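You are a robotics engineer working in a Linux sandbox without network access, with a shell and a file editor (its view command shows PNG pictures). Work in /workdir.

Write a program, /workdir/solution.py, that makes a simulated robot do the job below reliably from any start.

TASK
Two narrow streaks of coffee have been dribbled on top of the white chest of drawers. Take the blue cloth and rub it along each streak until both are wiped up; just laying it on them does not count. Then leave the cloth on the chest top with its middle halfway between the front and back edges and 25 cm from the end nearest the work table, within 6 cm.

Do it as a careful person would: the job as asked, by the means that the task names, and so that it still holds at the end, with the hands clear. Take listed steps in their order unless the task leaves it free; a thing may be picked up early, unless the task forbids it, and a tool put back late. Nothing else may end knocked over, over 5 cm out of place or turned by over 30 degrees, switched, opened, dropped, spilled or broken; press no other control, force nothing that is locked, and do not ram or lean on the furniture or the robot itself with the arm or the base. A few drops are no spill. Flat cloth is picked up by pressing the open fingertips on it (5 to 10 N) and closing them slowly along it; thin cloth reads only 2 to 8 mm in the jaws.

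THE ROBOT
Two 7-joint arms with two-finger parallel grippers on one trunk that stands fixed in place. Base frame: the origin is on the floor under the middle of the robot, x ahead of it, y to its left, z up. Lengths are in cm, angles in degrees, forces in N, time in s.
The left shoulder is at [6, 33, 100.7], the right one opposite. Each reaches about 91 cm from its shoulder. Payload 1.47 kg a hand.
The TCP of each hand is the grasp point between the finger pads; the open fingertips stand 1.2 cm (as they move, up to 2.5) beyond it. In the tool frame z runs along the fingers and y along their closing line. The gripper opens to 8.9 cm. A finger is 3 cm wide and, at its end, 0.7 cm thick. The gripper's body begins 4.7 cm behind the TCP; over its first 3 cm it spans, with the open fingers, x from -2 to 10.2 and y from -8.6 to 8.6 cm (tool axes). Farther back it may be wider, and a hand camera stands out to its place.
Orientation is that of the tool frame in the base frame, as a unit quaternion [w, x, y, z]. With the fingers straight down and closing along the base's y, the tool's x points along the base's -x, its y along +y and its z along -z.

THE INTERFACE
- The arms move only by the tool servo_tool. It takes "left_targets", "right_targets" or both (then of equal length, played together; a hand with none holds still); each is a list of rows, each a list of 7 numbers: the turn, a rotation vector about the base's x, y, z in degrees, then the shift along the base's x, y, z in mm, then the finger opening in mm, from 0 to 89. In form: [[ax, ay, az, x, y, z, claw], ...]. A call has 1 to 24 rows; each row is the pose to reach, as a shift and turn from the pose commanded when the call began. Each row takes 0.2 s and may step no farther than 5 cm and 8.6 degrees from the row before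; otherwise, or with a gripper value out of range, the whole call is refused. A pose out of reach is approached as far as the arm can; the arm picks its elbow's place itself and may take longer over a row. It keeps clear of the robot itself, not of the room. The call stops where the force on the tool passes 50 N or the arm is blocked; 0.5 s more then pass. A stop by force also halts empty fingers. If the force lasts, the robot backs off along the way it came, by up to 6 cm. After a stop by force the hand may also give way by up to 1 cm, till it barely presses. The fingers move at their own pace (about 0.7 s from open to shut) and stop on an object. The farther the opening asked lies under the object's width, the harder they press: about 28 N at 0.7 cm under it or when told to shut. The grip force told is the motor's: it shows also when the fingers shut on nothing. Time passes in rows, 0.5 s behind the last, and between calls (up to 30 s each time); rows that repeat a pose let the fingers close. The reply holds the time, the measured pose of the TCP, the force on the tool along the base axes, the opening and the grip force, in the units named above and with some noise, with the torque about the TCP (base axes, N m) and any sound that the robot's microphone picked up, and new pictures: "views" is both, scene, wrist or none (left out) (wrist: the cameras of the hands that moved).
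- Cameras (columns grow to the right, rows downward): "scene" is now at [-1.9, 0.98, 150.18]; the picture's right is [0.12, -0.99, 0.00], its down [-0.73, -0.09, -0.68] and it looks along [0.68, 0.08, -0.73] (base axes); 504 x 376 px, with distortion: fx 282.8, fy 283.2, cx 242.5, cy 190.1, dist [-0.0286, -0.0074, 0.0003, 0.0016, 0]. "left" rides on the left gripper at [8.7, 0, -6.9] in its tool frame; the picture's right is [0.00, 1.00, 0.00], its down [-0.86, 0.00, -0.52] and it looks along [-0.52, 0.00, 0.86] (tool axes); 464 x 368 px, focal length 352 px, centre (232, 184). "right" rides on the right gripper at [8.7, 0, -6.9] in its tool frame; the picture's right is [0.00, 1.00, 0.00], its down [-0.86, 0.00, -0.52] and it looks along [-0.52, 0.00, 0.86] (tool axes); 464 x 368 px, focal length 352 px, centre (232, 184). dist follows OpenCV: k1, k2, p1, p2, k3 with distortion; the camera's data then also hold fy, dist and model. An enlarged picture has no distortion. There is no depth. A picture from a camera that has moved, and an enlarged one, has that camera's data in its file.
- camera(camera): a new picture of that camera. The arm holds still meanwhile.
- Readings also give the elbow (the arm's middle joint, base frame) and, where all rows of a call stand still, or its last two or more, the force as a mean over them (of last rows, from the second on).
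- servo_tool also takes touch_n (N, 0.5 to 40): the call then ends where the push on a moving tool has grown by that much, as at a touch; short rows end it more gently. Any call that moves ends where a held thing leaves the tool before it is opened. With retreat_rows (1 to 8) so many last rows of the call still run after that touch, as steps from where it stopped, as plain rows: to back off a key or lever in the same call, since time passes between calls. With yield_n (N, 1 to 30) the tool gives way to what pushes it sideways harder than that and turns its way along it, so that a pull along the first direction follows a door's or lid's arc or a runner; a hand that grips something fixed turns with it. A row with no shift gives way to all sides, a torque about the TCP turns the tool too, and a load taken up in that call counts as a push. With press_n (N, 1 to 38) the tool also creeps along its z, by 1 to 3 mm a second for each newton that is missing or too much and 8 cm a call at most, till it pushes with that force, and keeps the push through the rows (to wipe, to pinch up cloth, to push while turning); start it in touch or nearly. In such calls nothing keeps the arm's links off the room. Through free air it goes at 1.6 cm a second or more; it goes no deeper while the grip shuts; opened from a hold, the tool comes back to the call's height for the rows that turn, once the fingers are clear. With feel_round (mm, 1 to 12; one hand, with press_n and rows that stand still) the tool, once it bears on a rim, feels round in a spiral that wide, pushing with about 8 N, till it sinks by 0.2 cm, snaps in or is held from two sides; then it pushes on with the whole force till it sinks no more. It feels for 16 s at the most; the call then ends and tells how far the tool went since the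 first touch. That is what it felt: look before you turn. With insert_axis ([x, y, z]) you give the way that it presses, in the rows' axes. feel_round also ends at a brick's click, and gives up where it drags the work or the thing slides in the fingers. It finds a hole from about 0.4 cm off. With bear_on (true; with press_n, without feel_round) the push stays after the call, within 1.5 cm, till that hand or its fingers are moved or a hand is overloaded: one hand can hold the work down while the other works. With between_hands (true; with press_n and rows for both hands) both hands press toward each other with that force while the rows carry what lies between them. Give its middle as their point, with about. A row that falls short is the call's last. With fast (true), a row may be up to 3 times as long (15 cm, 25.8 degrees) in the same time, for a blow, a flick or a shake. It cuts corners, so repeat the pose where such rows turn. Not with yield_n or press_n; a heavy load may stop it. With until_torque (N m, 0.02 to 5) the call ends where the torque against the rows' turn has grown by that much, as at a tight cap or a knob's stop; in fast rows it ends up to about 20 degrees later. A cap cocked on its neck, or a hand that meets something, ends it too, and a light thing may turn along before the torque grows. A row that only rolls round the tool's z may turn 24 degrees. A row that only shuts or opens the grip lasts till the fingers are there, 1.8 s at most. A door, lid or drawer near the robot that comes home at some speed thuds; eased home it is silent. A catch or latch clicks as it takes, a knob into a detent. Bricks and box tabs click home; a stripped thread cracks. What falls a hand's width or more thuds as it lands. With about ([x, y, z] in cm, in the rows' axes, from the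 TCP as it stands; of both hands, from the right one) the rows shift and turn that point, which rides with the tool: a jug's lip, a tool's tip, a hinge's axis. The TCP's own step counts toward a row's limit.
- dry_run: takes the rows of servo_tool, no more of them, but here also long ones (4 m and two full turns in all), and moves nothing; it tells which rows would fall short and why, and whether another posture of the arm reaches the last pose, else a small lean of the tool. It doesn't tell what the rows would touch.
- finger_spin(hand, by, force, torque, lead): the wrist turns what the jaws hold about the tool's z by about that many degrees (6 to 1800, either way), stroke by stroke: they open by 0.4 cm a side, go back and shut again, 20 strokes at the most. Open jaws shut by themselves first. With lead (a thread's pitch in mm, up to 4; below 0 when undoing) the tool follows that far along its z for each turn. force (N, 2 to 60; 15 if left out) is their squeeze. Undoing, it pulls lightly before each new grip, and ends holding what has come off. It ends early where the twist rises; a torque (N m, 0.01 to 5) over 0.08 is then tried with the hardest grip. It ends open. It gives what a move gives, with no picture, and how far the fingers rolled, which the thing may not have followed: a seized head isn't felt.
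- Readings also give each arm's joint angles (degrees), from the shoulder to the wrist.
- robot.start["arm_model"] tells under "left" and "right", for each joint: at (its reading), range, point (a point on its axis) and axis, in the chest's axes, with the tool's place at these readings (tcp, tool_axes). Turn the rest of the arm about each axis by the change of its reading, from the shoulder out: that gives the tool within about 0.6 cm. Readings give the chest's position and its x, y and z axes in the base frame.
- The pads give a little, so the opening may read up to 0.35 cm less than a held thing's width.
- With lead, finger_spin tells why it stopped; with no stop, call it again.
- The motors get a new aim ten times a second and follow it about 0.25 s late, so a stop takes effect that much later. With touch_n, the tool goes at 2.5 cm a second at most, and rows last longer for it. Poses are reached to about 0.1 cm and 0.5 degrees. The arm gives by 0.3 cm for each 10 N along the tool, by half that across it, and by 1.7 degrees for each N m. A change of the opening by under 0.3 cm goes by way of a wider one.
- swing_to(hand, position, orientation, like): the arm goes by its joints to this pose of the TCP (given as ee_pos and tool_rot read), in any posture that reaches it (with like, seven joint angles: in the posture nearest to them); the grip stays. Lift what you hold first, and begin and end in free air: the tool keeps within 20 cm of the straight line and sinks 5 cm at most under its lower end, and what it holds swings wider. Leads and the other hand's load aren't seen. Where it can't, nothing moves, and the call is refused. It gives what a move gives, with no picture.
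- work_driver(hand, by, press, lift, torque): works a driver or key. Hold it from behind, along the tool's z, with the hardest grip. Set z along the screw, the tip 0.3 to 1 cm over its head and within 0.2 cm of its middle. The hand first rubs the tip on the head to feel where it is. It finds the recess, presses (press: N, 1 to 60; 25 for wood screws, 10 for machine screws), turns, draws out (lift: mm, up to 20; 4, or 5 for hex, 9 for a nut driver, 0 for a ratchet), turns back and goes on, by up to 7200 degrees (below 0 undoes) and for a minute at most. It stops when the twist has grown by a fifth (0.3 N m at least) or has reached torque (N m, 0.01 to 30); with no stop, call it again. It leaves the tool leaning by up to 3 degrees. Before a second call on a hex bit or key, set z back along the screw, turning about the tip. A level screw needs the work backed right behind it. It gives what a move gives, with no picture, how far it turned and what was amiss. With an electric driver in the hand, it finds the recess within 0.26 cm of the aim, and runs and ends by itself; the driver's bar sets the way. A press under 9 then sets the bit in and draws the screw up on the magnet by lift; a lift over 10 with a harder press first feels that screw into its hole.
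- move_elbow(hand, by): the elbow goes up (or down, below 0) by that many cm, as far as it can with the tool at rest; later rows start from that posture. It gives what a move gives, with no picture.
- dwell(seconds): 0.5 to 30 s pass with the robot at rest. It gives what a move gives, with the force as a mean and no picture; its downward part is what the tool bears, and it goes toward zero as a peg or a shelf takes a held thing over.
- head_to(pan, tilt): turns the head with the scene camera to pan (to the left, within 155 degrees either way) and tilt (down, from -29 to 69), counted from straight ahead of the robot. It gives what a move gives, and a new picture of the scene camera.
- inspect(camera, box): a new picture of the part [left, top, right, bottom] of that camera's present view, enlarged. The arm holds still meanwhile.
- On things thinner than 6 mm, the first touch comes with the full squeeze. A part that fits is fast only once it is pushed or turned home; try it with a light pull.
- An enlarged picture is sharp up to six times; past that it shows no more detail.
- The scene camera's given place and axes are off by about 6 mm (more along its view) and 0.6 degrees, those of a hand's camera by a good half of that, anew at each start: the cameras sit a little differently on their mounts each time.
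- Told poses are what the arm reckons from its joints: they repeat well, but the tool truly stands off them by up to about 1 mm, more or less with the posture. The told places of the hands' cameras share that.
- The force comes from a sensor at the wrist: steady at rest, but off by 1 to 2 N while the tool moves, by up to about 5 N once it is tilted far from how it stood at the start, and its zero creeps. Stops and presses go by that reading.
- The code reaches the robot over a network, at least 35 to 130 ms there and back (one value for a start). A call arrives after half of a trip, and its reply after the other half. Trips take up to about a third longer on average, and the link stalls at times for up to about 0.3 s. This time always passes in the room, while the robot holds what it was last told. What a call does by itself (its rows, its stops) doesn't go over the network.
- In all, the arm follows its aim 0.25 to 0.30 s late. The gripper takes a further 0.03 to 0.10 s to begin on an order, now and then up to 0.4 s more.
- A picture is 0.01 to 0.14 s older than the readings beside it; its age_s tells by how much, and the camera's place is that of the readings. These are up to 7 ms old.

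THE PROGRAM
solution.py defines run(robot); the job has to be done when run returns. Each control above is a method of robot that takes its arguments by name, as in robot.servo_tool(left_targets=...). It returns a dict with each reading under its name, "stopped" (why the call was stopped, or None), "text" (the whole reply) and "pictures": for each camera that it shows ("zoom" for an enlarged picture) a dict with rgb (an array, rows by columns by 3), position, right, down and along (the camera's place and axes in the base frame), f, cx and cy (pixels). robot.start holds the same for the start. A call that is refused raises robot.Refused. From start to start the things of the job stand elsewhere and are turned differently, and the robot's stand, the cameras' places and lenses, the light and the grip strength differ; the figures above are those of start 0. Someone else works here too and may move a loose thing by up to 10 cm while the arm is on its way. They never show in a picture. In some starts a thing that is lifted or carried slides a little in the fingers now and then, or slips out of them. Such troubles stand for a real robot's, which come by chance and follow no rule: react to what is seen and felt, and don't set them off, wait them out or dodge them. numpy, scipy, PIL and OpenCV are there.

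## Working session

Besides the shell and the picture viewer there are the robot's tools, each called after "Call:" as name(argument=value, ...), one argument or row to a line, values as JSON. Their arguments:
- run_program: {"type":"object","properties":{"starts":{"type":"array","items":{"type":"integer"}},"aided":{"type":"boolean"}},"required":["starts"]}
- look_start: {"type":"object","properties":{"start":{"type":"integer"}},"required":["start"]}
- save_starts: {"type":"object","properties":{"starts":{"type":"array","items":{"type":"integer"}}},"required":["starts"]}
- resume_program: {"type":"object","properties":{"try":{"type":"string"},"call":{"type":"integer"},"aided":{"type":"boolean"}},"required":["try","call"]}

Start 0 reads:
clock: 0.0
left_ee_pos: [37.64, 10.79, 112.58]
left_tool_rot: [0.0, 0.0, 1.0, 0.0]
left_ft_force: [0.0, 0.0, 0.0]
left_torque: [0.0, 0.0, 0.0]
left_opening: 8.89
left_grasp_force: 0.1
left_joint angles: [63.5, -18.4, -22.8, 107.8, -7.0, 89.2, -138.2]
left_elbow: [5.8, 38.1, 129.99]
right_ee_pos: [43.2, -16.7, 103.47]
right_tool_rot: [0.0, 0.001, 1.0, 0.0]
right_ft_force: [0.0, 0.0, 0.0]
right_torque: [0.0, 0.0, 0.0]
right_opening: 8.89
right_grasp_force: 0.0
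right_joint angles: [84.5, -24.5, -51.1, 119.7, -19.3, 77.0, -139.3]
right_elbow: [9.2, -42.5, 128.72]
chest position: [-0.02, 0.01, 100.7]
chest axes: [[1.0, -0.0002, 0.0], [0.0002, 1.0, 0.0], [0.0, 0.0, 1.0]]
head pan, tilt: [6.7, 47.1]
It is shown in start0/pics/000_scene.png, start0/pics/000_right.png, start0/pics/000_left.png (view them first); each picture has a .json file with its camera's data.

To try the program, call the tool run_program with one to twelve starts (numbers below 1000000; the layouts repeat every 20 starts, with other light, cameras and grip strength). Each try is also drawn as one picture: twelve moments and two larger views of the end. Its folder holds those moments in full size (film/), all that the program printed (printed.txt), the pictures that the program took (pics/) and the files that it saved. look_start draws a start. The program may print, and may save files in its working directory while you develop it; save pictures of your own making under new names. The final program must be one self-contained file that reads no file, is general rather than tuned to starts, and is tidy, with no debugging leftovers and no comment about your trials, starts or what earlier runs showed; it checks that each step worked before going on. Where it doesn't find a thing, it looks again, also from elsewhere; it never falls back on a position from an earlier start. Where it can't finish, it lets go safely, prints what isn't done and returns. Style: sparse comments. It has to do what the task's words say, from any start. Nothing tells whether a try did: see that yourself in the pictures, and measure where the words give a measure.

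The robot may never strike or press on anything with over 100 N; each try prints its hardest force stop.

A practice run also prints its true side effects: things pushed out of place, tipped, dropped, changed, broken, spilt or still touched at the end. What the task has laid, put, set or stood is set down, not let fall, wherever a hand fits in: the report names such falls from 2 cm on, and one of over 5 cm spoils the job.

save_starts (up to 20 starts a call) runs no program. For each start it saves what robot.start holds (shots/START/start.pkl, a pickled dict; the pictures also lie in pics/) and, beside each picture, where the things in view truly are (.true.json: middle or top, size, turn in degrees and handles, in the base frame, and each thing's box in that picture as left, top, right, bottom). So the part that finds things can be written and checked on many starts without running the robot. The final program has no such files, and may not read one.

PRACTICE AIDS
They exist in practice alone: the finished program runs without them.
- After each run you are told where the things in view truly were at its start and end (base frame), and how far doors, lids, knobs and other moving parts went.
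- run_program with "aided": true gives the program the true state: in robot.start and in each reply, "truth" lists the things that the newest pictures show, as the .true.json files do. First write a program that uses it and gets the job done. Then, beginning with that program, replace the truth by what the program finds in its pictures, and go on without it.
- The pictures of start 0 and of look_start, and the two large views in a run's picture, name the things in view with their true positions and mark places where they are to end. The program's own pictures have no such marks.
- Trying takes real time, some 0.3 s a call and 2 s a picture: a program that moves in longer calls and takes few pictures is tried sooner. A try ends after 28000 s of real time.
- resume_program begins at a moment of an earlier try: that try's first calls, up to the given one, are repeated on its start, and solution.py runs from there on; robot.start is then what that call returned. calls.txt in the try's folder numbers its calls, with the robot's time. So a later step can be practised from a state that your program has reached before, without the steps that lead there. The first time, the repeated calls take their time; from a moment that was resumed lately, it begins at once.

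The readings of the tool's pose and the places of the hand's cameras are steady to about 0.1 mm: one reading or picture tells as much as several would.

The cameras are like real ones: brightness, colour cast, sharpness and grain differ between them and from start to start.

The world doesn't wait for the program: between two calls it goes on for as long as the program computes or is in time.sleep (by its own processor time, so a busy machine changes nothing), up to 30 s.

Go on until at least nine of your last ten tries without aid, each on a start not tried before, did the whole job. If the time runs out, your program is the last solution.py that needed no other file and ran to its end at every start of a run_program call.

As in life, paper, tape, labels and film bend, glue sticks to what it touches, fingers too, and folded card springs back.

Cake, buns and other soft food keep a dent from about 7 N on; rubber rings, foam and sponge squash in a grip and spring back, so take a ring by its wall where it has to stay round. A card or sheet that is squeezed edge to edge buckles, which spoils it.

```bash
cd /workdir; ls -laR . | head -50; cat start0/pics/*.json; nproc; free -g
```

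```text
.:
total 16
drwxr-xr-x  4 agent agent 4096 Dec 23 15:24 .
drwxr-xr-x 22 root  root  4096 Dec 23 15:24 ..
drwxr-xr-x  2 agent agent 4096 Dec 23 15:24 pics
drwxr-xr-x  3 agent agent 4096 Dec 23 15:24 start0

./pics:
total 8
drwxr-xr-x 2 agent agent 4096 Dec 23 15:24 .
drwxr-xr-x 4 agent agent 4096 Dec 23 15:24 ..

./start0:
total 12
drwxr-xr-x 3 agent agent 4096 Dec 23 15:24 .
drwxr-xr-x 4 agent agent 4096 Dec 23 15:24 ..
drwxr-xr-x 2 agent agent 4096 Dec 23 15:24 pics

./start0/pics:
total 652
drwxr-xr-x 2 agent agent   4096 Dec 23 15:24 .
drwxr-xr-x 3 agent agent   4096 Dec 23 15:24 ..
-rw-r--r-- 1 agent agent    193 Jan  1  1970 000_left.json
-rw-r--r-- 1 agent agent 191415 Jan  1  1970 000_left.png
-rw-r--r-- 1 agent agent    191 Jan  1  1970 000_right.json
-rw-r--r-- 1 agent agent 201495 Jan  1  1970 000_right.png
-rw-r--r-- 1 agent agent    272 Jan  1  1970 000_scene.json
-rw-r--r-- 1 agent agent 247003 Jan  1  1970 000_scene.png
{"position": [29.06, 10.77, 119.49], "right": [-0.0007, 1.0, 0.0003], "down": [0.8565, 0.0004, 0.5162], "along": [0.5162, 0.0007, -0.8565], "f": 352.0, "cx": 232.0, "cy": 184.0, "age_s": 0.041}{"position": [34.43, -16.68, 110.42], "right": [0.0008, 1.0, 0.0], "down": [0.8563, -0.0007, 0.5165], "along": [0.5165, -0.0005, -0.8563], "f": 352.0, "cx": 232.0, "cy": 184.0, "age_s": 0.04}{"position": [-1.9, 0.98, 150.18], "right": [0.1165, -0.9932, 0.0], "down": [-0.7273, -0.0853, -0.681], "along": [0.6763, 0.0793, -0.7323], "f": 282.8, "cx": 242.5, "cy": 190.1, "fy": 283.2, "dist": [-0.0286, -0.0074, 0.0003, 0.0016, 0], "model": "radial", "age_s": 0.044}2
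               total        used        free      shared  buff/cache   available
Mem:               3           0           3           0           0           3
Swap:              0           0           0
```

View /workdir/start0/pics/000_scene.png

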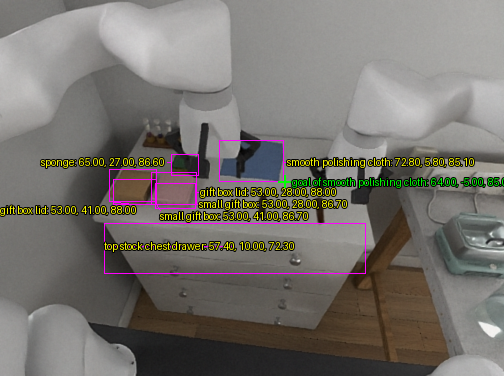

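View /workdir/start0/pics/000_right.png

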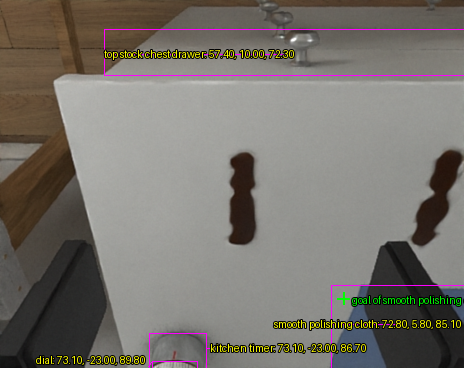

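View /workdir/start0/pics/000_left.png

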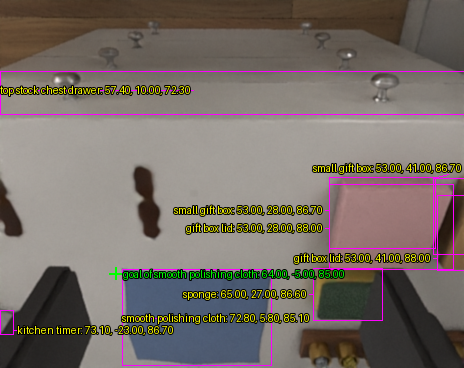

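Call:
save_starts(
  starts=[0,1,2,3,4,5,6,7,8,9,10,11,12,13,14,15,16,17,18,19],
)

```text
shots/0: start.pkl, pics/000_scene.true.json, pics/000_right.true.json, pics/000_left.true.json
shots/1: start.pkl, pics/000_scene.true.json, pics/000_right.true.json, pics/000_left.true.json
shots/2: start.pkl, pics/000_scene.true.json, pics/000_right.true.json, pics/000_left.true.json
shots/3: start.pkl, pics/000_scene.true.json, pics/000_right.true.json, pics/000_left.true.json
shots/4: start.pkl, pics/000_scene.true.json, pics/000_right.true.json, pics/000_left.true.json
shots/5: start.pkl, pics/000_scene.true.json, pics/000_right.true.json, pics/000_left.true.json
shots/6: start.pkl, pics/000_scene.true.json, pics/000_right.true.json, pics/000_left.true.json
shots/7: start.pkl, pics/000_scene.true.json, pics/000_right.true.json, pics/000_left.true.json
shots/8: start.pkl, pics/000_scene.true.json, pics/000_right.true.json, pics/000_left.true.json
shots/9: start.pkl, pics/000_scene.true.json, pics/000_right.true.json, pics/000_left.true.json
shots/10: start.pkl, pics/000_scene.true.json, pics/000_right.true.json, pics/000_left.true.json
shots/11: start.pkl, pics/000_scene.true.json, pics/000_right.true.json, pics/000_left.true.json
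shots/12: start.pkl, pics/000_scene.true.json, pics/000_right.true.json, pics/000_left.true.json
shots/13: start.pkl, pics/000_scene.true.json, pics/000_right.true.json, pics/000_left.true.json
shots/14: start.pkl, pics/000_scene.true.json, pics/000_right.true.json, pics/000_left.true.json
shots/15: start.pkl, pics/000_scene.true.json, pics/000_right.true.json, pics/000_left.true.json
shots/16: start.pkl, pics/000_scene.true.json, pics/000_right.true.json, pics/000_left.true.json
shots/17: start.pkl, pics/000_scene.true.json, pics/000_right.true.json, pics/000_left.true.json
shots/18: start.pkl, pics/000_scene.true.json, pics/000_right.true.json, pics/000_left.true.json
shots/19: start.pkl, pics/000_scene.true.json, pics/000_right.true.json, pics/000_left.true.json
```

```bash
cd /workdir; cat shots/0/pics/000_scene.true.json; echo; python3 -c "
import pickle
s=pickle.load(open('shots/0/start.pkl','rb'))
for k,v in s.items():
    if k=='pictures':
        for c,p in v.items(): print(c,{a:(b if a!='rgb' else b.shape) for a,b in p.items()})
    else: print(k,':',v)
"; python3 -V; python3 -c "import cv2,scipy,numpy;print(cv2.__version__,scipy.__version__,numpy.__version__)"; python3 -c "import matplotlib"
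```

```text
{"time_s": 0.0, "things": [{"name": "smooth polishing cloth", "centre": [72.8, 5.8, 85.1], "corners": [[82.6, 15.5, 85.1], [62.8, 16.1, 85.1], [62.2, -3.6, 85.1], [82.1, -4.2, 85.1]], "top_z": 85.2, "own_corners": [[62.8, 16.1, 85.1], [62.2, -3.6, 85.1], [82.1, -4.2, 85.1], [82.6, 15.5, 85.1]], "lies_open": 1.0, "box": [219, 140, 283, 181]}, {"name": "stock chest top", "top": [64.0, 10.0, 85.0], "size": [78.8, 43.8], "yaw": -90.0}, {"name": "gift box lid", "centre": [53.0, 28.0, 88.0], "size": [10.7, 10.7, 1.6], "yaw": -90.0, "tilt": 0, "foot_top_z": [87.2, 88.8], "box": [151, 172, 196, 204]}, {"name": "dial", "centre": [73.1, -23.0, 89.8], "moves": "turns", "axis": [0.0, 0.0, -1.0], "pivot": [73.1, -23.0, 88.9], "now": 0.0, "shut_open": [0.0, 355.0]}, {"name": "kitchen timer", "centre": [73.1, -23.0, 86.7], "size": [6.2, 6.2, 3.4], "yaw": -90.0, "tilt": 0, "foot_top_z": [85.0, 88.4]}, {"name": "small gift box", "centre": [53.0, 28.0, 86.7], "size": [9.8, 9.8, 3.4], "yaw": -90.0, "tilt": 0, "foot_top_z": [85.0, 88.4], "box": [155, 183, 195, 208]}, {"name": "sponge", "centre": [65.0, 27.0, 86.6], "corners": [[68.0, 22.5, 85.3], [68.0, 31.5, 85.3], [62.0, 31.5, 85.3], [62.0, 22.5, 87.9]], "top_z": 88.2, "box": [171, 154, 198, 175]}, {"name": "gift box lid", "centre": [53.0, 41.0, 88.0], "size": [10.7, 10.7, 1.6], "yaw": -90.0, "tilt": 0, "foot_top_z": [87.2, 88.8], "box": [109, 169, 156, 201]}, {"name": "small gift box", "centre": [53.0, 41.0, 86.7], "size": [9.8, 9.8, 3.4], "yaw": -90.0, "tilt": 0, "foot_top_z": [85.0, 88.4], "box": [113, 179, 156, 204]}, {"name": "top stock chest drawer", "centre": [57.4, 10.0, 72.3], "handles": [[40.3, 30.1, 74.2], [40.3, -10.1, 74.2]], "moves": "slides", "axis": [-1.0, 0.0, 0.0], "now": 0.0, "shut_open": [0.0, 34.3], "box":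 [104, 223, 365, 273]}]}
stopped : None
text : clock: 0.0
left_ee_pos: [37.64, 10.79, 112.58]
left_tool_rot: [0.0, 0.0, 1.0, 0.0]
left_ft_force: [0.0, 0.0, 0.0]
left_torque: [0.0, 0.0, 0.0]
left_opening: 8.89
left_grasp_force: 0.1
left_joint angles: [63.5, -18.4, -22.8, 107.8, -7.0, 89.2, -138.2]
left_elbow: [5.8, 38.1, 129.99]
right_ee_pos: [43.2, -16.7, 103.47]
right_tool_rot: [0.0, 0.001, 1.0, 0.0]
right_ft_force: [0.0, 0.0, 0.0]
right_torque: [0.0, 0.0, 0.0]
right_opening: 8.89
right_grasp_force: 0.0
right_joint angles: [84.5, -24.5, -51.1, 119.7, -19.3, 77.0, -139.3]
right_elbow: [9.2, -42.5, 128.72]
chest position: [-0.02, 0.01, 100.7]
chest axes: [[1.0, -0.0002, 0.0], [0.0002, 1.0, 0.0], [0.0, 0.0, 1.0]]
head pan, tilt: [6.7, 47.1]
clock : 0.0
left_ee_pos : [37.64, 10.79, 112.58]
left_tool_rot : [0.0, 0.0, 1.0, 0.0]
left_ft_force : [0.0, 0.0, 0.0]
left_torque : [0.0, 0.0, 0.0]
left_opening : 8.89
left_grasp_force : 0.1
left_joint angles : [63.5, -18.4, -22.8, 107.8, -7.0, 89.2, -138.2]
left_elbow : [5.8, 38.1, 129.99]
right_ee_pos : [43.2, -16.7, 103.47]
right_tool_rot : [0.0, 0.001, 1.0, 0.0]
right_ft_force : [0.0, 0.0, 0.0]
right_torque : [0.0, 0.0, 0.0]
right_opening : 8.89
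right_grasp_force : 0.0
right_joint angles : [84.5, -24.5, -51.1, 119.7, -19.3, 77.0, -139.3]
right_elbow : [9.2, -42.5, 128.72]
chest position : [-0.02, 0.01, 100.7]
chest axes : [[1.0, -0.0002, 0.0], [0.0002, 1.0, 0.0], [0.0, 0.0, 1.0]]
head pan, tilt : [6.7, 47.1]
scene {'position': array([ -1.9 ,   0.98, 150.18]), 'right': array([ 0.1165, -0.9932,  0.    ]), 'down': array([-0.7273, -0.0853, -0.681 ]), 'along': array([ 0.6763,  0.0793, -0.7323]), 'f': 282.8, 'cx': 242.5, 'cy': 190.1, 'fy': 283.2, 'dist': array([-0.0286, -0.0074,  0.0003,  0.0016,  0.    ]), 'model': 'radial', 'age_s': 0.044, 'rgb': (376, 504, 3)}
right {'position': array([ 34.43, -16.68, 110.42]), 'right': array([8.e-04, 1.e+00, 0.e+00]), 'down': array([ 8.563e-01, -7.000e-04,  5.165e-01]), 'along': array([ 5.165e-01, -5.000e-04, -8.563e-01]), 'f': 352.0, 'cx': 232.0, 'cy': 184.0, 'age_s': 0.04, 'rgb': (368, 464, 3)}
left {'position': array([ 29.06,  10.77, 119.49]), 'right': array([-7.e-04,  1.e+00,  3.e-04]), 'down': array([8.565e-01, 4.000e-04, 5.162e-01]), 'along': array([ 5.162e-01,  7.000e-04, -8.565e-01]), 'f': 352.0, 'cx': 232.0, 'cy': 184.0, 'age_s': 0.041, 'rgb': (368, 464, 3)}
arm_model : {'left': {'at': [63.47, -18.36, -22.82, 107.78, -7.02, 89.23, -138.19], 'range': [[-175.0, 175.0], [-116.0, 118.0], [-175.0, 175.0], [-3.0, 181.0], [-175.0, 175.0], [-95.0, 178.0], [-175.0, 175.0]], 'point': [[6.0, 33.0, 0.0], [6.0, 33.0, 0.0], [1.88, 41.26, 27.81], [5.75, 38.06, 29.33], [31.99, 15.87, 36.57], [31.99, 15.87, 36.57], [37.66, 10.8, 26.87]], 'axis': [[0.0, 0.0, -1.0], [0.8947, 0.4467, 0.0], [0.1407, -0.2819, -0.9491], [0.6603, 0.741, -0.1222], [-0.7454, 0.6664, 0.0134], [0.6665, 0.7455, 0.0], [-0.0001, 0.0001, 1.0]], 'slides': [False, False, False, False, False, False, False], 'tcp': [37.66,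 10.8, 11.89], 'tool_axes': [[-1.0, -0.0003, 0.0], [-0.0003, 1.0, -0.0001], [0.0001, -0.0001, -1.0]]}, 'right': {'at': [84.52, -24.5, -51.05, 119.72, -19.35, 77.01, -139.27], 'range': [[-175.0, 175.0], [-116.0, 118.0], [-175.0, 175.0], [-3.0, 181.0], [-175.0, 175.0], [-95.0, 178.0], [-175.0, 175.0]], 'point': [[6.0, -33.0, 0.0], [6.0, -33.0, 0.0], [4.84, -45.1, 26.66], [9.19, -42.5, 28.03], [37.43, -21.63, 27.46], [37.43, -21.63, 27.46], [43.2, -16.68, 17.76]], 'axis': [[0.0, 0.0, 1.0], [-0.9954, 0.0954, 0.0], [-0.0396, -0.4128, 0.9099], [-0.5582, 0.7644, 0.3225], [0.7393, 0.6347, -0.2247], [-0.6514, 0.7587, -0.0003], [0.0003, -0.0002, -1.0]], 'slides': [False, False, False, False, False, False, False], 'tcp': [43.2, -16.69, 2.78], 'tool_axes': [[-1.0, 0.0013, -0.0003], [0.0013, 1.0, -0.0002], [0.0003, -0.0002, -1.0]]}}
Python 3.13.15
4.12.0 1.16.1 2.3.5Traceback (most recent call last):
  File "<string>", line 1, in <module>
    import matplotlib
ModuleNotFoundError: No module named 'matplotlib'
```

```bash
cd /workdir; mkdir -p view; python3 -c "
import pickle,numpy as np,cv2
for g in range(0,20,4):
    rows=[]
    for i in range(g,g+4):
        s=pickle.load(open(f'shots/{i}/start.pkl','rb'))
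        ims=[]
        for c in ['scene','left','right']:
            im=s['pictures'][c]['rgb'].copy()
            pad=np.zeros((376,im.shape[1],3),np.uint8); pad[:im.shape[0]]=im[:376]
            ims.append(pad)
        r=np.hstack(ims); cv2.putText(r,str(i),(5,25),0,1,(255,255,0),2); rows.append(r)
    cv2.imwrite(f'view/m{g}.png',np.vstack(rows)[:,:,::-1])
"
```

```text
(no output)
```

View /workdir/view/m0.png

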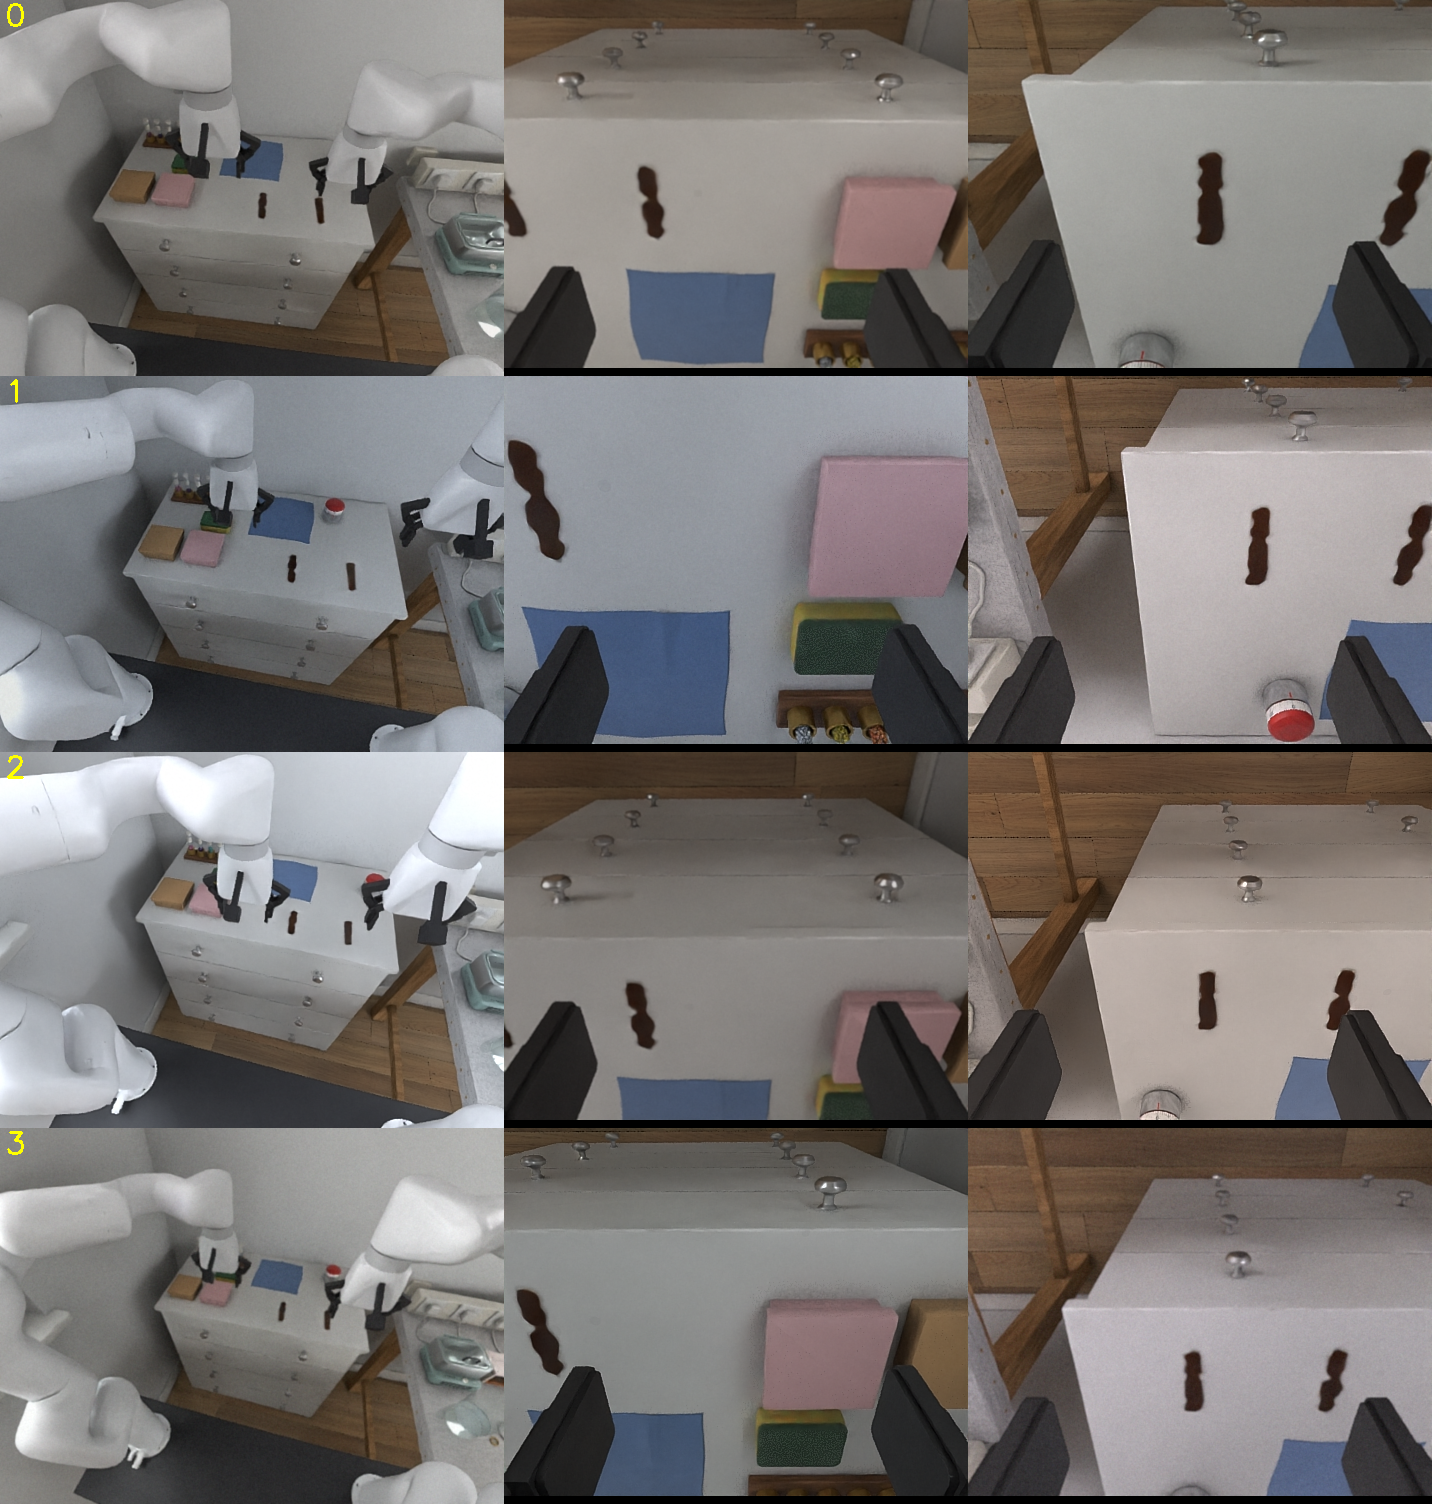

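View /workdir/view/m4.png

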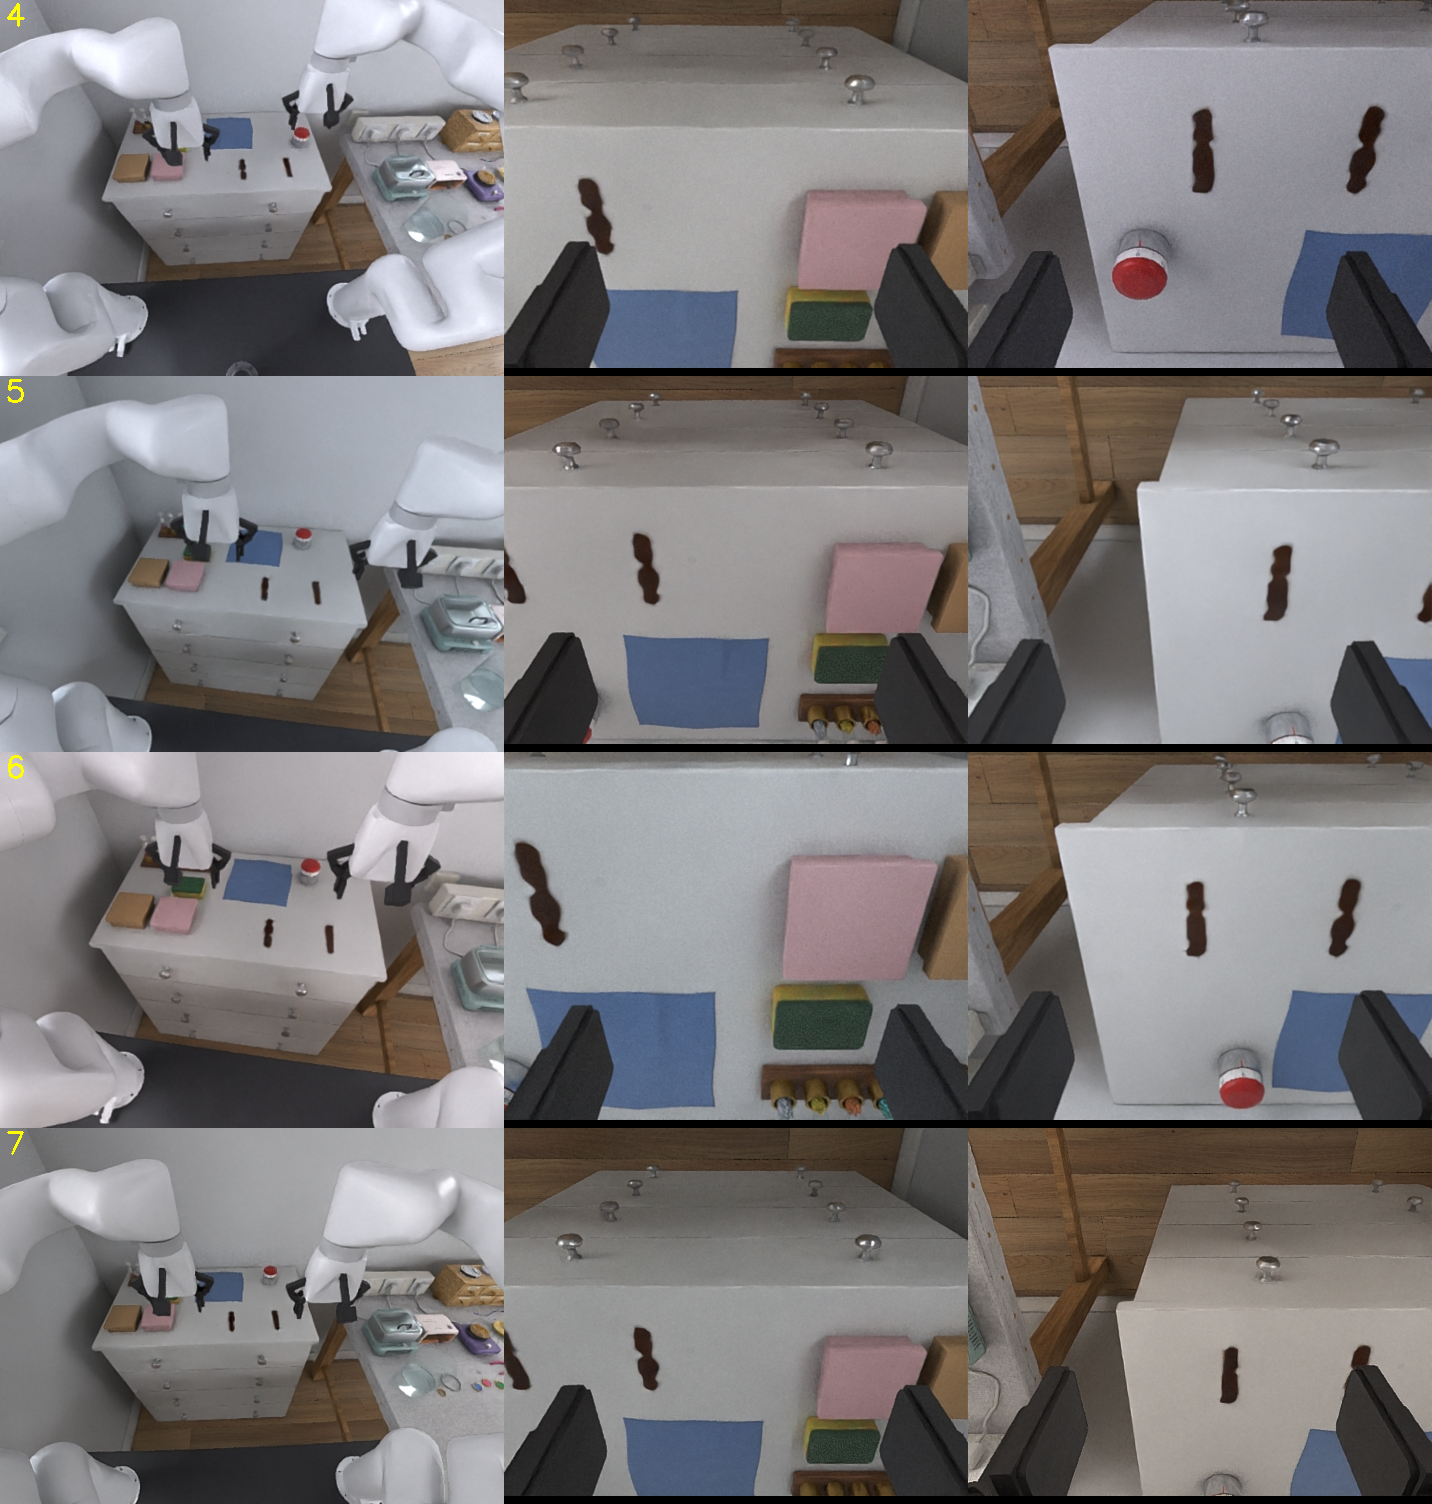

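```bash
cd /workdir; python3 -c "
import pickle,json,glob
for i in range(20):
    s=pickle.load(open(f'shots/{i}/start.pkl','rb'))
    th={}
    for c in ['scene','left','right']:
        for t in json.load(open(f'shots/{i}/pics/000_{c}.true.json'))['things']:
            th[(t['name'],str(t.get('centre',t.get('top'))))]=t
    print('==',i,s['left_ee_pos'],s['right_ee_pos'],s['left_tool_rot'],s['right_tool_rot'],s['head pan, tilt'],s['chest position'])
    o=[]
    for (n,c),t in th.items():
        if 'cloth' in n: print('   ',n,t['centre'],t['corners'],t['top_z'])
        elif 'chest top' in n: print('   ',t)
        elif 'drawer' in n or 'lid' in n: pass
        else: o.append(n+c)
    print('      ',' '.join(o))
"
```

```text
== 0 [37.64, 10.79, 112.58] [43.2, -16.7, 103.47] [0.0, 0.0, 1.0, 0.0] [0.0, 0.001, 1.0, 0.0] [6.7, 47.1] [-0.02, 0.01, 100.7]
    smooth polishing cloth [72.8, 5.8, 85.1] [[82.6, 15.5, 85.1], [62.8, 16.1, 85.1], [62.2, -3.6, 85.1], [82.1, -4.2, 85.1]] 85.2
    {'name': 'stock chest top', 'top': [64.0, 10.0, 85.0], 'size': [78.8, 43.8], 'yaw': -90.0}
       dial[73.1, -23.0, 89.8] kitchen timer[73.1, -23.0, 86.7] small gift box[53.0, 28.0, 86.7] sponge[65.0, 27.0, 86.6] small gift box[53.0, 41.0, 86.7]
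== 1 [44.76, 11.78, 104.39] [37.4, -27.22, 111.87] [0.0, 0.0, 1.0, 0.0] [0.0, 0.0, 1.0, 0.0] [10.7, 53.2] [0.01, 0.01, 100.71]
    smooth polishing cloth [67.8, 0.8, 85.1] [[77.6, 10.5, 85.1], [57.8, 11.1, 85.1], [57.2, -8.6, 85.1], [77.1, -9.2, 85.1]] 85.2
    {'name': 'stock chest top', 'top': [59.0, 5.0, 85.0], 'size': [78.8, 43.8], 'yaw': -90.0}
       small gift box[48.0, 23.0, 86.7] sponge[60.0, 22.0, 86.6] small gift box[48.0, 36.0, 86.7] seed bead tube[72.0, 19.0, 90.2] seed bead tube[72.0, 23.0, 90.2] seed bead tube[72.0, 27.0, 90.2] bead tube stopper[72.0, 31.0, 94.4] seed bead tube[72.0, 31.0, 90.2] bead tube stopper[72.0, 35.0, 94.4] bead tube rack[72.0, 29.0, 86.7] seed bead tube[72.0, 35.0, 90.2]
== 2 [37.48, 11.58, 106.89] [35.31, -16.91, 112.47] [-0.001, 0.0, 1.0, -0.001] [0.001, -0.002, 1.0, 0.0] [14.5, 52.2] [-0.0, 0.02, 100.71]
    smooth polishing cloth [77.8, 5.8, 85.1] [[87.6, 15.5, 85.1], [67.8, 16.2, 85.1], [67.2, -3.6, 85.1], [87.1, -4.2, 85.1]] 85.2
    {'name': 'stock chest top', 'top': [69.0, 10.0, 85.0], 'size': [78.8, 43.8], 'yaw': -90.0}
       small gift box[58.0, 28.0, 86.7] sponge[70.0, 27.0, 86.6] small gift box[58.0, 41.0, 86.7]
== 3 [45.81, 20.24, 105.97] [36.19, -15.04, 111.0] [0.0, -0.001, 1.0, -0.001] [0.001, 0.001, 1.0, 0.0] [14.6, 50.1] [0.0, 0.01, 100.71]
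    smooth polishing cloth [77.8, 5.8, 85.1] [[87.6, 15.5, 85.1], [67.8, 16.2, 85.1], [67.2, -3.6, 85.1], [87.1, -4.2, 85.1]] 85.2
    {'name': 'stock chest top', 'top': [69.0, 10.0, 85.0], 'size': [78.8, 43.8], 'yaw': -90.0}
       small gift box[58.0, 28.0, 86.7] small gift box[58.0, 41.0, 86.7] sponge[70.0, 27.0, 86.6] bead tube rack[82.0, 34.0, 86.7]
== 4 [37.55, 11.03, 108.14] [44.68, -21.34, 111.12] [0.0, 0.0, 1.0, 0.0] [0.0, 0.001, 1.0, 0.001] [-3.1, 54.6] [0.0, 0.01, 100.69]
    smooth polishing cloth [72.8, 0.8, 85.1] [[82.6, 10.5, 85.1], [62.8, 11.1, 85.1], [62.2, -8.6, 85.1], [82.1, -9.2, 85.1]] 85.2
    {'name': 'stock chest top', 'top': [64.0, 5.0, 85.0], 'size': [78.8, 43.8], 'yaw': -90.0}
       small gift box[53.0, 23.0, 86.7] dial[65.0, -28.0, 89.8] kitchen timer[65.0, -28.0, 86.7] sponge[65.0, 22.0, 86.6] small gift box[53.0, 36.0, 86.7]
== 5 [37.31, 11.85, 113.98] [39.47, -24.15, 108.86] [0.0, 0.0, 1.0, 0.0] [0.0, 0.0, 1.0, 0.0] [7.2, 45.5] [0.01, 0.01, 100.69]
    smooth polishing cloth [72.8, 5.8, 85.1] [[82.6, 15.5, 85.1], [62.8, 16.1, 85.1], [62.2, -3.6, 85.1], [82.1, -4.2, 85.1]] 85.2
    {'name': 'stock chest top', 'top': [64.0, 10.0, 85.0], 'size': [78.8, 43.8], 'yaw': -90.0}
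       small gift box[53.0, 28.0, 86.7] sponge[65.0, 27.0, 86.6] dial[76.0, -12.1, 89.8] small gift box[53.0, 41.0, 86.7] kitchen timer[76.0, -12.1, 86.7]
== 6 [42.37, 18.58, 106.83] [36.06, -15.27, 113.4] [0.0, 0.0, 1.0, 0.0] [0.0, 0.0, 1.0, 0.0] [7.9, 54.3] [-0.01, -0.01, 100.71]
    smooth polishing cloth [67.8, 5.8, 85.1] [[77.6, 15.5, 85.1], [57.8, 16.2, 85.1], [57.2, -3.6, 85.1], [77.1, -4.2, 85.1]] 85.2
    {'name': 'stock chest top', 'top': [59.0, 10.0, 85.0], 'size': [78.8, 43.8], 'yaw': -90.0}
       small gift box[48.0, 28.0, 86.7] sponge[60.0, 27.0, 86.6] small gift box[48.0, 41.0, 86.7] seed bead tube[72.0, 24.0, 90.2] seed bead tube[72.0, 28.0, 90.2] seed bead tube[72.0, 32.0, 90.2] seed bead tube[72.0, 36.0, 90.2] bead tube stopper[72.0, 40.0, 94.4] bead tube rack[72.0, 34.0, 86.7] bead tube stopper[72.0, 44.0, 94.4] seed bead tube[72.0, 44.0, 90.2]
== 7 [37.15, 12.36, 113.17] [34.02, -19.53, 113.38] [0.0, 0.0, 1.0, 0.0] [0.0, 0.001, 1.0, 0.001] [-3.0, 47.7] [-0.0, -0.01, 100.7]
    smooth polishing cloth [77.8, 5.8, 85.1] [[87.6, 15.5, 85.1], [67.8, 16.1, 85.1], [67.2, -3.6, 85.1], [87.1, -4.2, 85.1]] 85.2
    {'name': 'stock chest top', 'top': [69.0, 10.0, 85.0], 'size': [78.8, 43.8], 'yaw': -90.0}
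       small gift box[58.0, 28.0, 86.7] small gift box[58.0, 41.0, 86.7] sponge[70.0, 27.0, 86.6]
== 8 [36.42, 14.14, 112.72] [43.14, -16.79, 106.05] [0.0, 0.001, 1.0, 0.0] [0.001, -0.001, 1.0, -0.001] [7.4, 57.1] [-0.01, -0.0, 100.69]
    smooth polishing cloth [72.8, 5.8, 85.1] [[82.6, 15.5, 85.1], [62.8, 16.1, 85.1], [62.2, -3.6, 85.1], [82.1, -4.2, 85.1]] 85.2
    {'name': 'stock chest top', 'top': [64.0, 10.0, 85.0], 'size': [78.8, 43.8], 'yaw': -90.0}
       small gift box[53.0, 28.0, 86.7] dial[76.0, -17.8, 89.8] kitchen timer[76.0, -17.8, 86.7] sponge[65.0, 27.0, 86.6] small gift box[53.0, 41.0, 86.7]
== 9 [36.37, 14.47, 110.13] [34.94, -17.62, 111.26] [0.0, 0.001, 1.0, -0.001] [0.0, 0.0, 1.0, 0.0] [-1.0, 37.8] [0.02, -0.0, 100.7]
    smooth polishing cloth [72.8, 5.8, 85.1] [[82.6, 15.5, 85.1], [62.8, 16.2, 85.1], [62.2, -3.6, 85.1], [82.1, -4.2, 85.1]] 85.2
    {'name': 'stock chest top', 'top': [64.0, 10.0, 85.0], 'size': [78.8, 43.8], 'yaw': -90.0}
       small gift box[53.0, 28.0, 86.7] sponge[65.0, 27.0, 86.6] small gift box[53.0, 41.0, 86.7] dial[73.0, -23.0, 89.8]
== 10 [36.29, 14.6, 109.33] [42.75, -25.8, 106.71] [0.0, 0.001, 1.0, -0.001] [0.0, 0.0, 1.0, 0.0] [9.7, 49.5] [-0.01, 0.0, 100.7]
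    smooth polishing cloth [72.8, 5.8, 85.1] [[82.6, 15.5, 85.1], [62.8, 16.1, 85.1], [62.2, -3.6, 85.1], [82.1, -4.2, 85.1]] 85.2
    {'name': 'stock chest top', 'top': [64.0, 10.0, 85.0], 'size': [78.8, 43.8], 'yaw': -90.0}
       small gift box[53.0, 28.0, 86.7] sponge[65.0, 27.0, 86.6] small gift box[53.0, 41.0, 86.7] dial[80.4, -23.0, 89.8] kitchen timer[80.4, -23.0, 86.7] ultrasonic cleaner[46.7, -61.0, 81.3] measuring jug[27.5, -59.5, 83.2]
== 11 [43.18, 16.69, 105.93] [41.63, -20.15, 105.41] [0.0, 0.0, 1.0, 0.0] [0.0, 0.001, 1.0, 0.0] [-0.2, 56.8] [0.01, 0.01, 100.7]
    smooth polishing cloth [67.8, 5.8, 85.1] [[77.6, 15.5, 85.1], [57.8, 16.1, 85.1], [57.2, -3.6, 85.1], [77.1, -4.2, 85.1]] 85.2
    {'name': 'stock chest top', 'top': [59.0, 10.0, 85.0], 'size': [78.8, 43.8], 'yaw': -90.0}
       small gift box[48.0, 28.0, 86.7] sponge[60.0, 27.0, 86.6] small gift box[48.0, 41.0, 86.7] seed bead tube[72.0, 24.0, 90.2] seed bead tube[72.0, 28.0, 90.2] seed bead tube[72.0, 32.0, 90.2] bead tube rack[72.0, 34.0, 86.7] dial[78.8, -23.0, 89.8] kitchen timer[78.8, -23.0, 86.7] seed bead tube[72.0, 44.0, 90.2]
== 12 [36.38, 14.61, 111.97] [43.18, -16.53, 106.12] [0.0, 0.0, 1.0, 0.0] [0.0, 0.0, 1.0, 0.0] [7.4, 54.1] [0.01, 0.01, 100.69]
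    smooth polishing cloth [77.8, 5.8, 85.1] [[87.6, 15.5, 85.1], [67.8, 16.1, 85.1], [67.2, -3.6, 85.1], [87.1, -4.2, 85.1]] 85.2
    {'name': 'stock chest top', 'top': [69.0, 10.0, 85.0], 'size': [78.8, 43.8], 'yaw': -90.0}
       dial[71.9, -23.0, 89.8] kitchen timer[71.9, -23.0, 86.7] small gift box[58.0, 28.0, 86.7] small gift box[58.0, 41.0, 86.7] sponge[70.0, 27.0, 86.6]
== 13 [36.42, 14.55, 108.56] [40.06, -23.16, 103.55] [0.0, -0.001, 1.0, 0.0] [0.001, 0.001, 1.0, 0.0] [15.0, 55.8] [0.0, 0.0, 100.72]
    smooth polishing cloth [77.8, 5.8, 85.1] [[87.6, 15.5, 85.1], [67.8, 16.1, 85.1], [67.2, -3.6, 85.1], [87.1, -4.2, 85.1]] 85.2
    {'name': 'stock chest top', 'top': [69.0, 10.0, 85.0], 'size': [78.8, 43.8], 'yaw': -90.0}
       small gift box[58.0, 28.0, 86.7] small gift box[58.0, 41.0, 86.7] sponge[70.0, 27.0, 86.6] measuring jug[32.5, -59.5, 83.2]
== 14 [37.39, 11.69, 111.0] [43.93, -26.48, 106.57] [0.0, 0.0, 1.0, 0.0] [0.0, 0.0, 1.0, 0.0] [12.4, 39.5] [0.0, -0.01, 100.68]
    smooth polishing cloth [72.8, 5.8, 85.1] [[82.6, 15.5, 85.1], [62.8, 16.1, 85.1], [62.2, -3.6, 85.1], [82.1, -4.2, 85.1]] 85.2
    {'name': 'stock chest top', 'top': [64.0, 10.0, 85.0], 'size': [78.8, 43.8], 'yaw': -90.0}
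       small gift box[53.0, 28.0, 86.7] dial[76.0, -12.2, 89.8] sponge[65.0, 27.0, 86.6] kitchen timer[76.0, -12.2, 86.7] small gift box[53.0, 41.0, 86.7] ultrasonic cleaner[46.7, -61.0, 81.3] measuring jug[27.5, -59.5, 83.2]
== 15 [37.74, 10.43, 106.51] [34.62, -18.4, 113.26] [0.0, 0.001, 1.0, 0.0] [0.001, 0.0, 1.0, 0.001] [15.4, 60.0] [0.01, -0.02, 100.72]
    smooth polishing cloth [67.8, 5.8, 85.1] [[77.6, 15.5, 85.1], [57.8, 16.2, 85.1], [57.2, -3.6, 85.1], [77.1, -4.2, 85.1]] 85.2
    {'name': 'stock chest top', 'top': [59.0, 10.0, 85.0], 'size': [78.8, 43.8], 'yaw': -90.0}
       small gift box[48.0, 28.0, 86.7] sponge[60.0, 27.0, 86.6] small gift box[48.0, 41.0, 86.7] dial[71.0, -19.7, 89.8] seed bead tube[72.0, 32.0, 90.2] bead tube stopper[72.0, 36.0, 94.4]
== 16 [43.22, 16.57, 106.31] [40.48, -22.45, 107.25] [0.0, 0.003, 1.0, 0.002] [0.0, 0.0, 1.0, 0.0] [14.0, 54.2] [-0.01, 0.0, 100.71]
    smooth polishing cloth [67.8, 5.8, 85.1] [[77.6, 15.5, 85.1], [57.8, 16.1, 85.1], [57.2, -3.6, 85.1], [77.1, -4.2, 85.1]] 85.2
    {'name': 'stock chest top', 'top': [59.0, 10.0, 85.0], 'size': [78.8, 43.8], 'yaw': -90.0}
       small gift box[48.0, 28.0, 86.7] sponge[60.0, 27.0, 86.6] small gift box[48.0, 41.0, 86.7] seed bead tube[72.0, 24.0, 90.2] seed bead tube[72.0, 28.0, 90.2] seed bead tube[72.0, 32.0, 90.2] bead tube stopper[72.0, 36.0, 94.4] dial[73.6, -23.0, 89.8] kitchen timer[73.6, -23.0, 86.7] bead tube stopper[72.0, 40.0, 94.4] bead tube rack[72.0, 34.0, 86.7]
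== 17 [36.72, 13.66, 111.52] [42.64, -17.96, 104.27] [0.0, 0.0, 1.0, 0.0] [-0.001, 0.001, 1.0, 0.0] [5.3, 49.1] [-0.01, 0.0, 100.7]
    smooth polishing cloth [72.8, 5.8, 85.1] [[82.6, 15.5, 85.1], [62.8, 16.1, 85.1], [62.2, -3.6, 85.1], [82.1, -4.2, 85.1]] 85.2
    {'name': 'stock chest top', 'top': [64.0, 10.0, 85.0], 'size': [78.8, 43.8], 'yaw': -90.0}
       small gift box[53.0, 28.0, 86.7] dial[76.0, -15.4, 89.8] kitchen timer[76.0, -15.4, 86.7] sponge[65.0, 27.0, 86.6] small gift box[53.0, 41.0, 86.7]
== 18 [36.75, 13.42, 109.92] [40.78, -21.78, 110.06] [-0.001, 0.0, 1.0, 0.001] [0.0, 0.0, 1.0, -0.001] [3.3, 55.0] [-0.02, 0.0, 100.7]
    smooth polishing cloth [77.8, 5.8, 85.1] [[87.6, 15.5, 85.1], [67.8, 16.1, 85.1], [67.2, -3.6, 85.1], [87.1, -4.2, 85.1]] 85.2
    {'name': 'stock chest top', 'top': [69.0, 10.0, 85.0], 'size': [78.8, 43.8], 'yaw': -90.0}
       small gift box[58.0, 28.0, 86.7] small gift box[58.0, 41.0, 86.7] sponge[70.0, 27.0, 86.6]
== 19 [42.92, 17.33, 104.01] [42.28, -18.81, 107.51] [0.0, 0.0, 1.0, 0.0] [0.0, 0.0, 1.0, 0.0] [9.7, 51.2] [-0.0, 0.01, 100.71]
    smooth polishing cloth [77.8, 5.8, 85.1] [[87.6, 15.5, 85.1], [67.8, 16.1, 85.1], [67.2, -3.6, 85.1], [87.1, -4.2, 85.1]] 85.2
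    {'name': 'stock chest top', 'top': [69.0, 10.0, 85.0], 'size': [78.8, 43.8], 'yaw': -90.0}
       small gift box[58.0, 28.0, 86.7] small gift box[58.0, 41.0, 86.7] sponge[70.0, 27.0, 86.6] dial[81.0, -12.5, 89.8] kitchen timer[81.0, -12.5, 86.7]
```

```bash
cd /workdir; python3 -c "
import pickle,numpy as np,cv2
rows=[]
for g in range(8,20,3):
    ims=[]
    for i in range(g,g+3):
        s=pickle.load(open(f'shots/{i}/start.pkl','rb'))
        im=s['pictures']['scene']['rgb'].copy(); print(i,im.shape,s['pictures']['scene']['position'],s['pictures']['scene']['f'],s['pictures']['left']['f'],s['pictures']['left']['rgb'].shape)
        cv2.putText(im,str(i),(5,25),0,1,(255,255,0),2); ims.append(im)
    rows.append(np.hstack(ims))
cv2.imwrite(f'view/sc.png',np.vstack(rows)[:,:,::-1])
"
```

```text
8 (376, 504, 3) [ -2.96   0.94 148.8 ] 268.9 352.0 (368, 464, 3)
9 (376, 504, 3) [ -1.1   -0.16 151.6 ] 226.8 352.0 (368, 464, 3)
10 (376, 504, 3) [ -2.19   1.37 149.84] 231.4 352.0 (368, 464, 3)
11 (376, 504, 3) [-2.8700e+00 -2.0000e-02  1.4884e+02] 230.4 352.0 (368, 464, 3)
12 (376, 504, 3) [ -2.61   0.98 149.2 ] 272.9 352.0 (368, 464, 3)
13 (376, 504, 3) [ -3.     1.94 148.98] 273.6 352.0 (368, 464, 3)
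14 (376, 504, 3) [ -1.42   1.93 151.32] 259.5 352.0 (368, 464, 3)
15 (376, 504, 3) [ -3.5    1.86 148.44] 232.4 352.0 (368, 464, 3)
16 (376, 504, 3) [ -2.79   1.86 149.19] 266.5 352.0 (368, 464, 3)
17 (376, 504, 3) [ -2.07   0.76 149.9 ] 256.0 352.0 (368, 464, 3)
18 (376, 504, 3) [ -2.67   0.44 149.08] 270.8 352.0 (368, 464, 3)
19 (376, 504, 3) [ -2.36   1.34 149.6 ] 235.0 352.0 (368, 464, 3)
```

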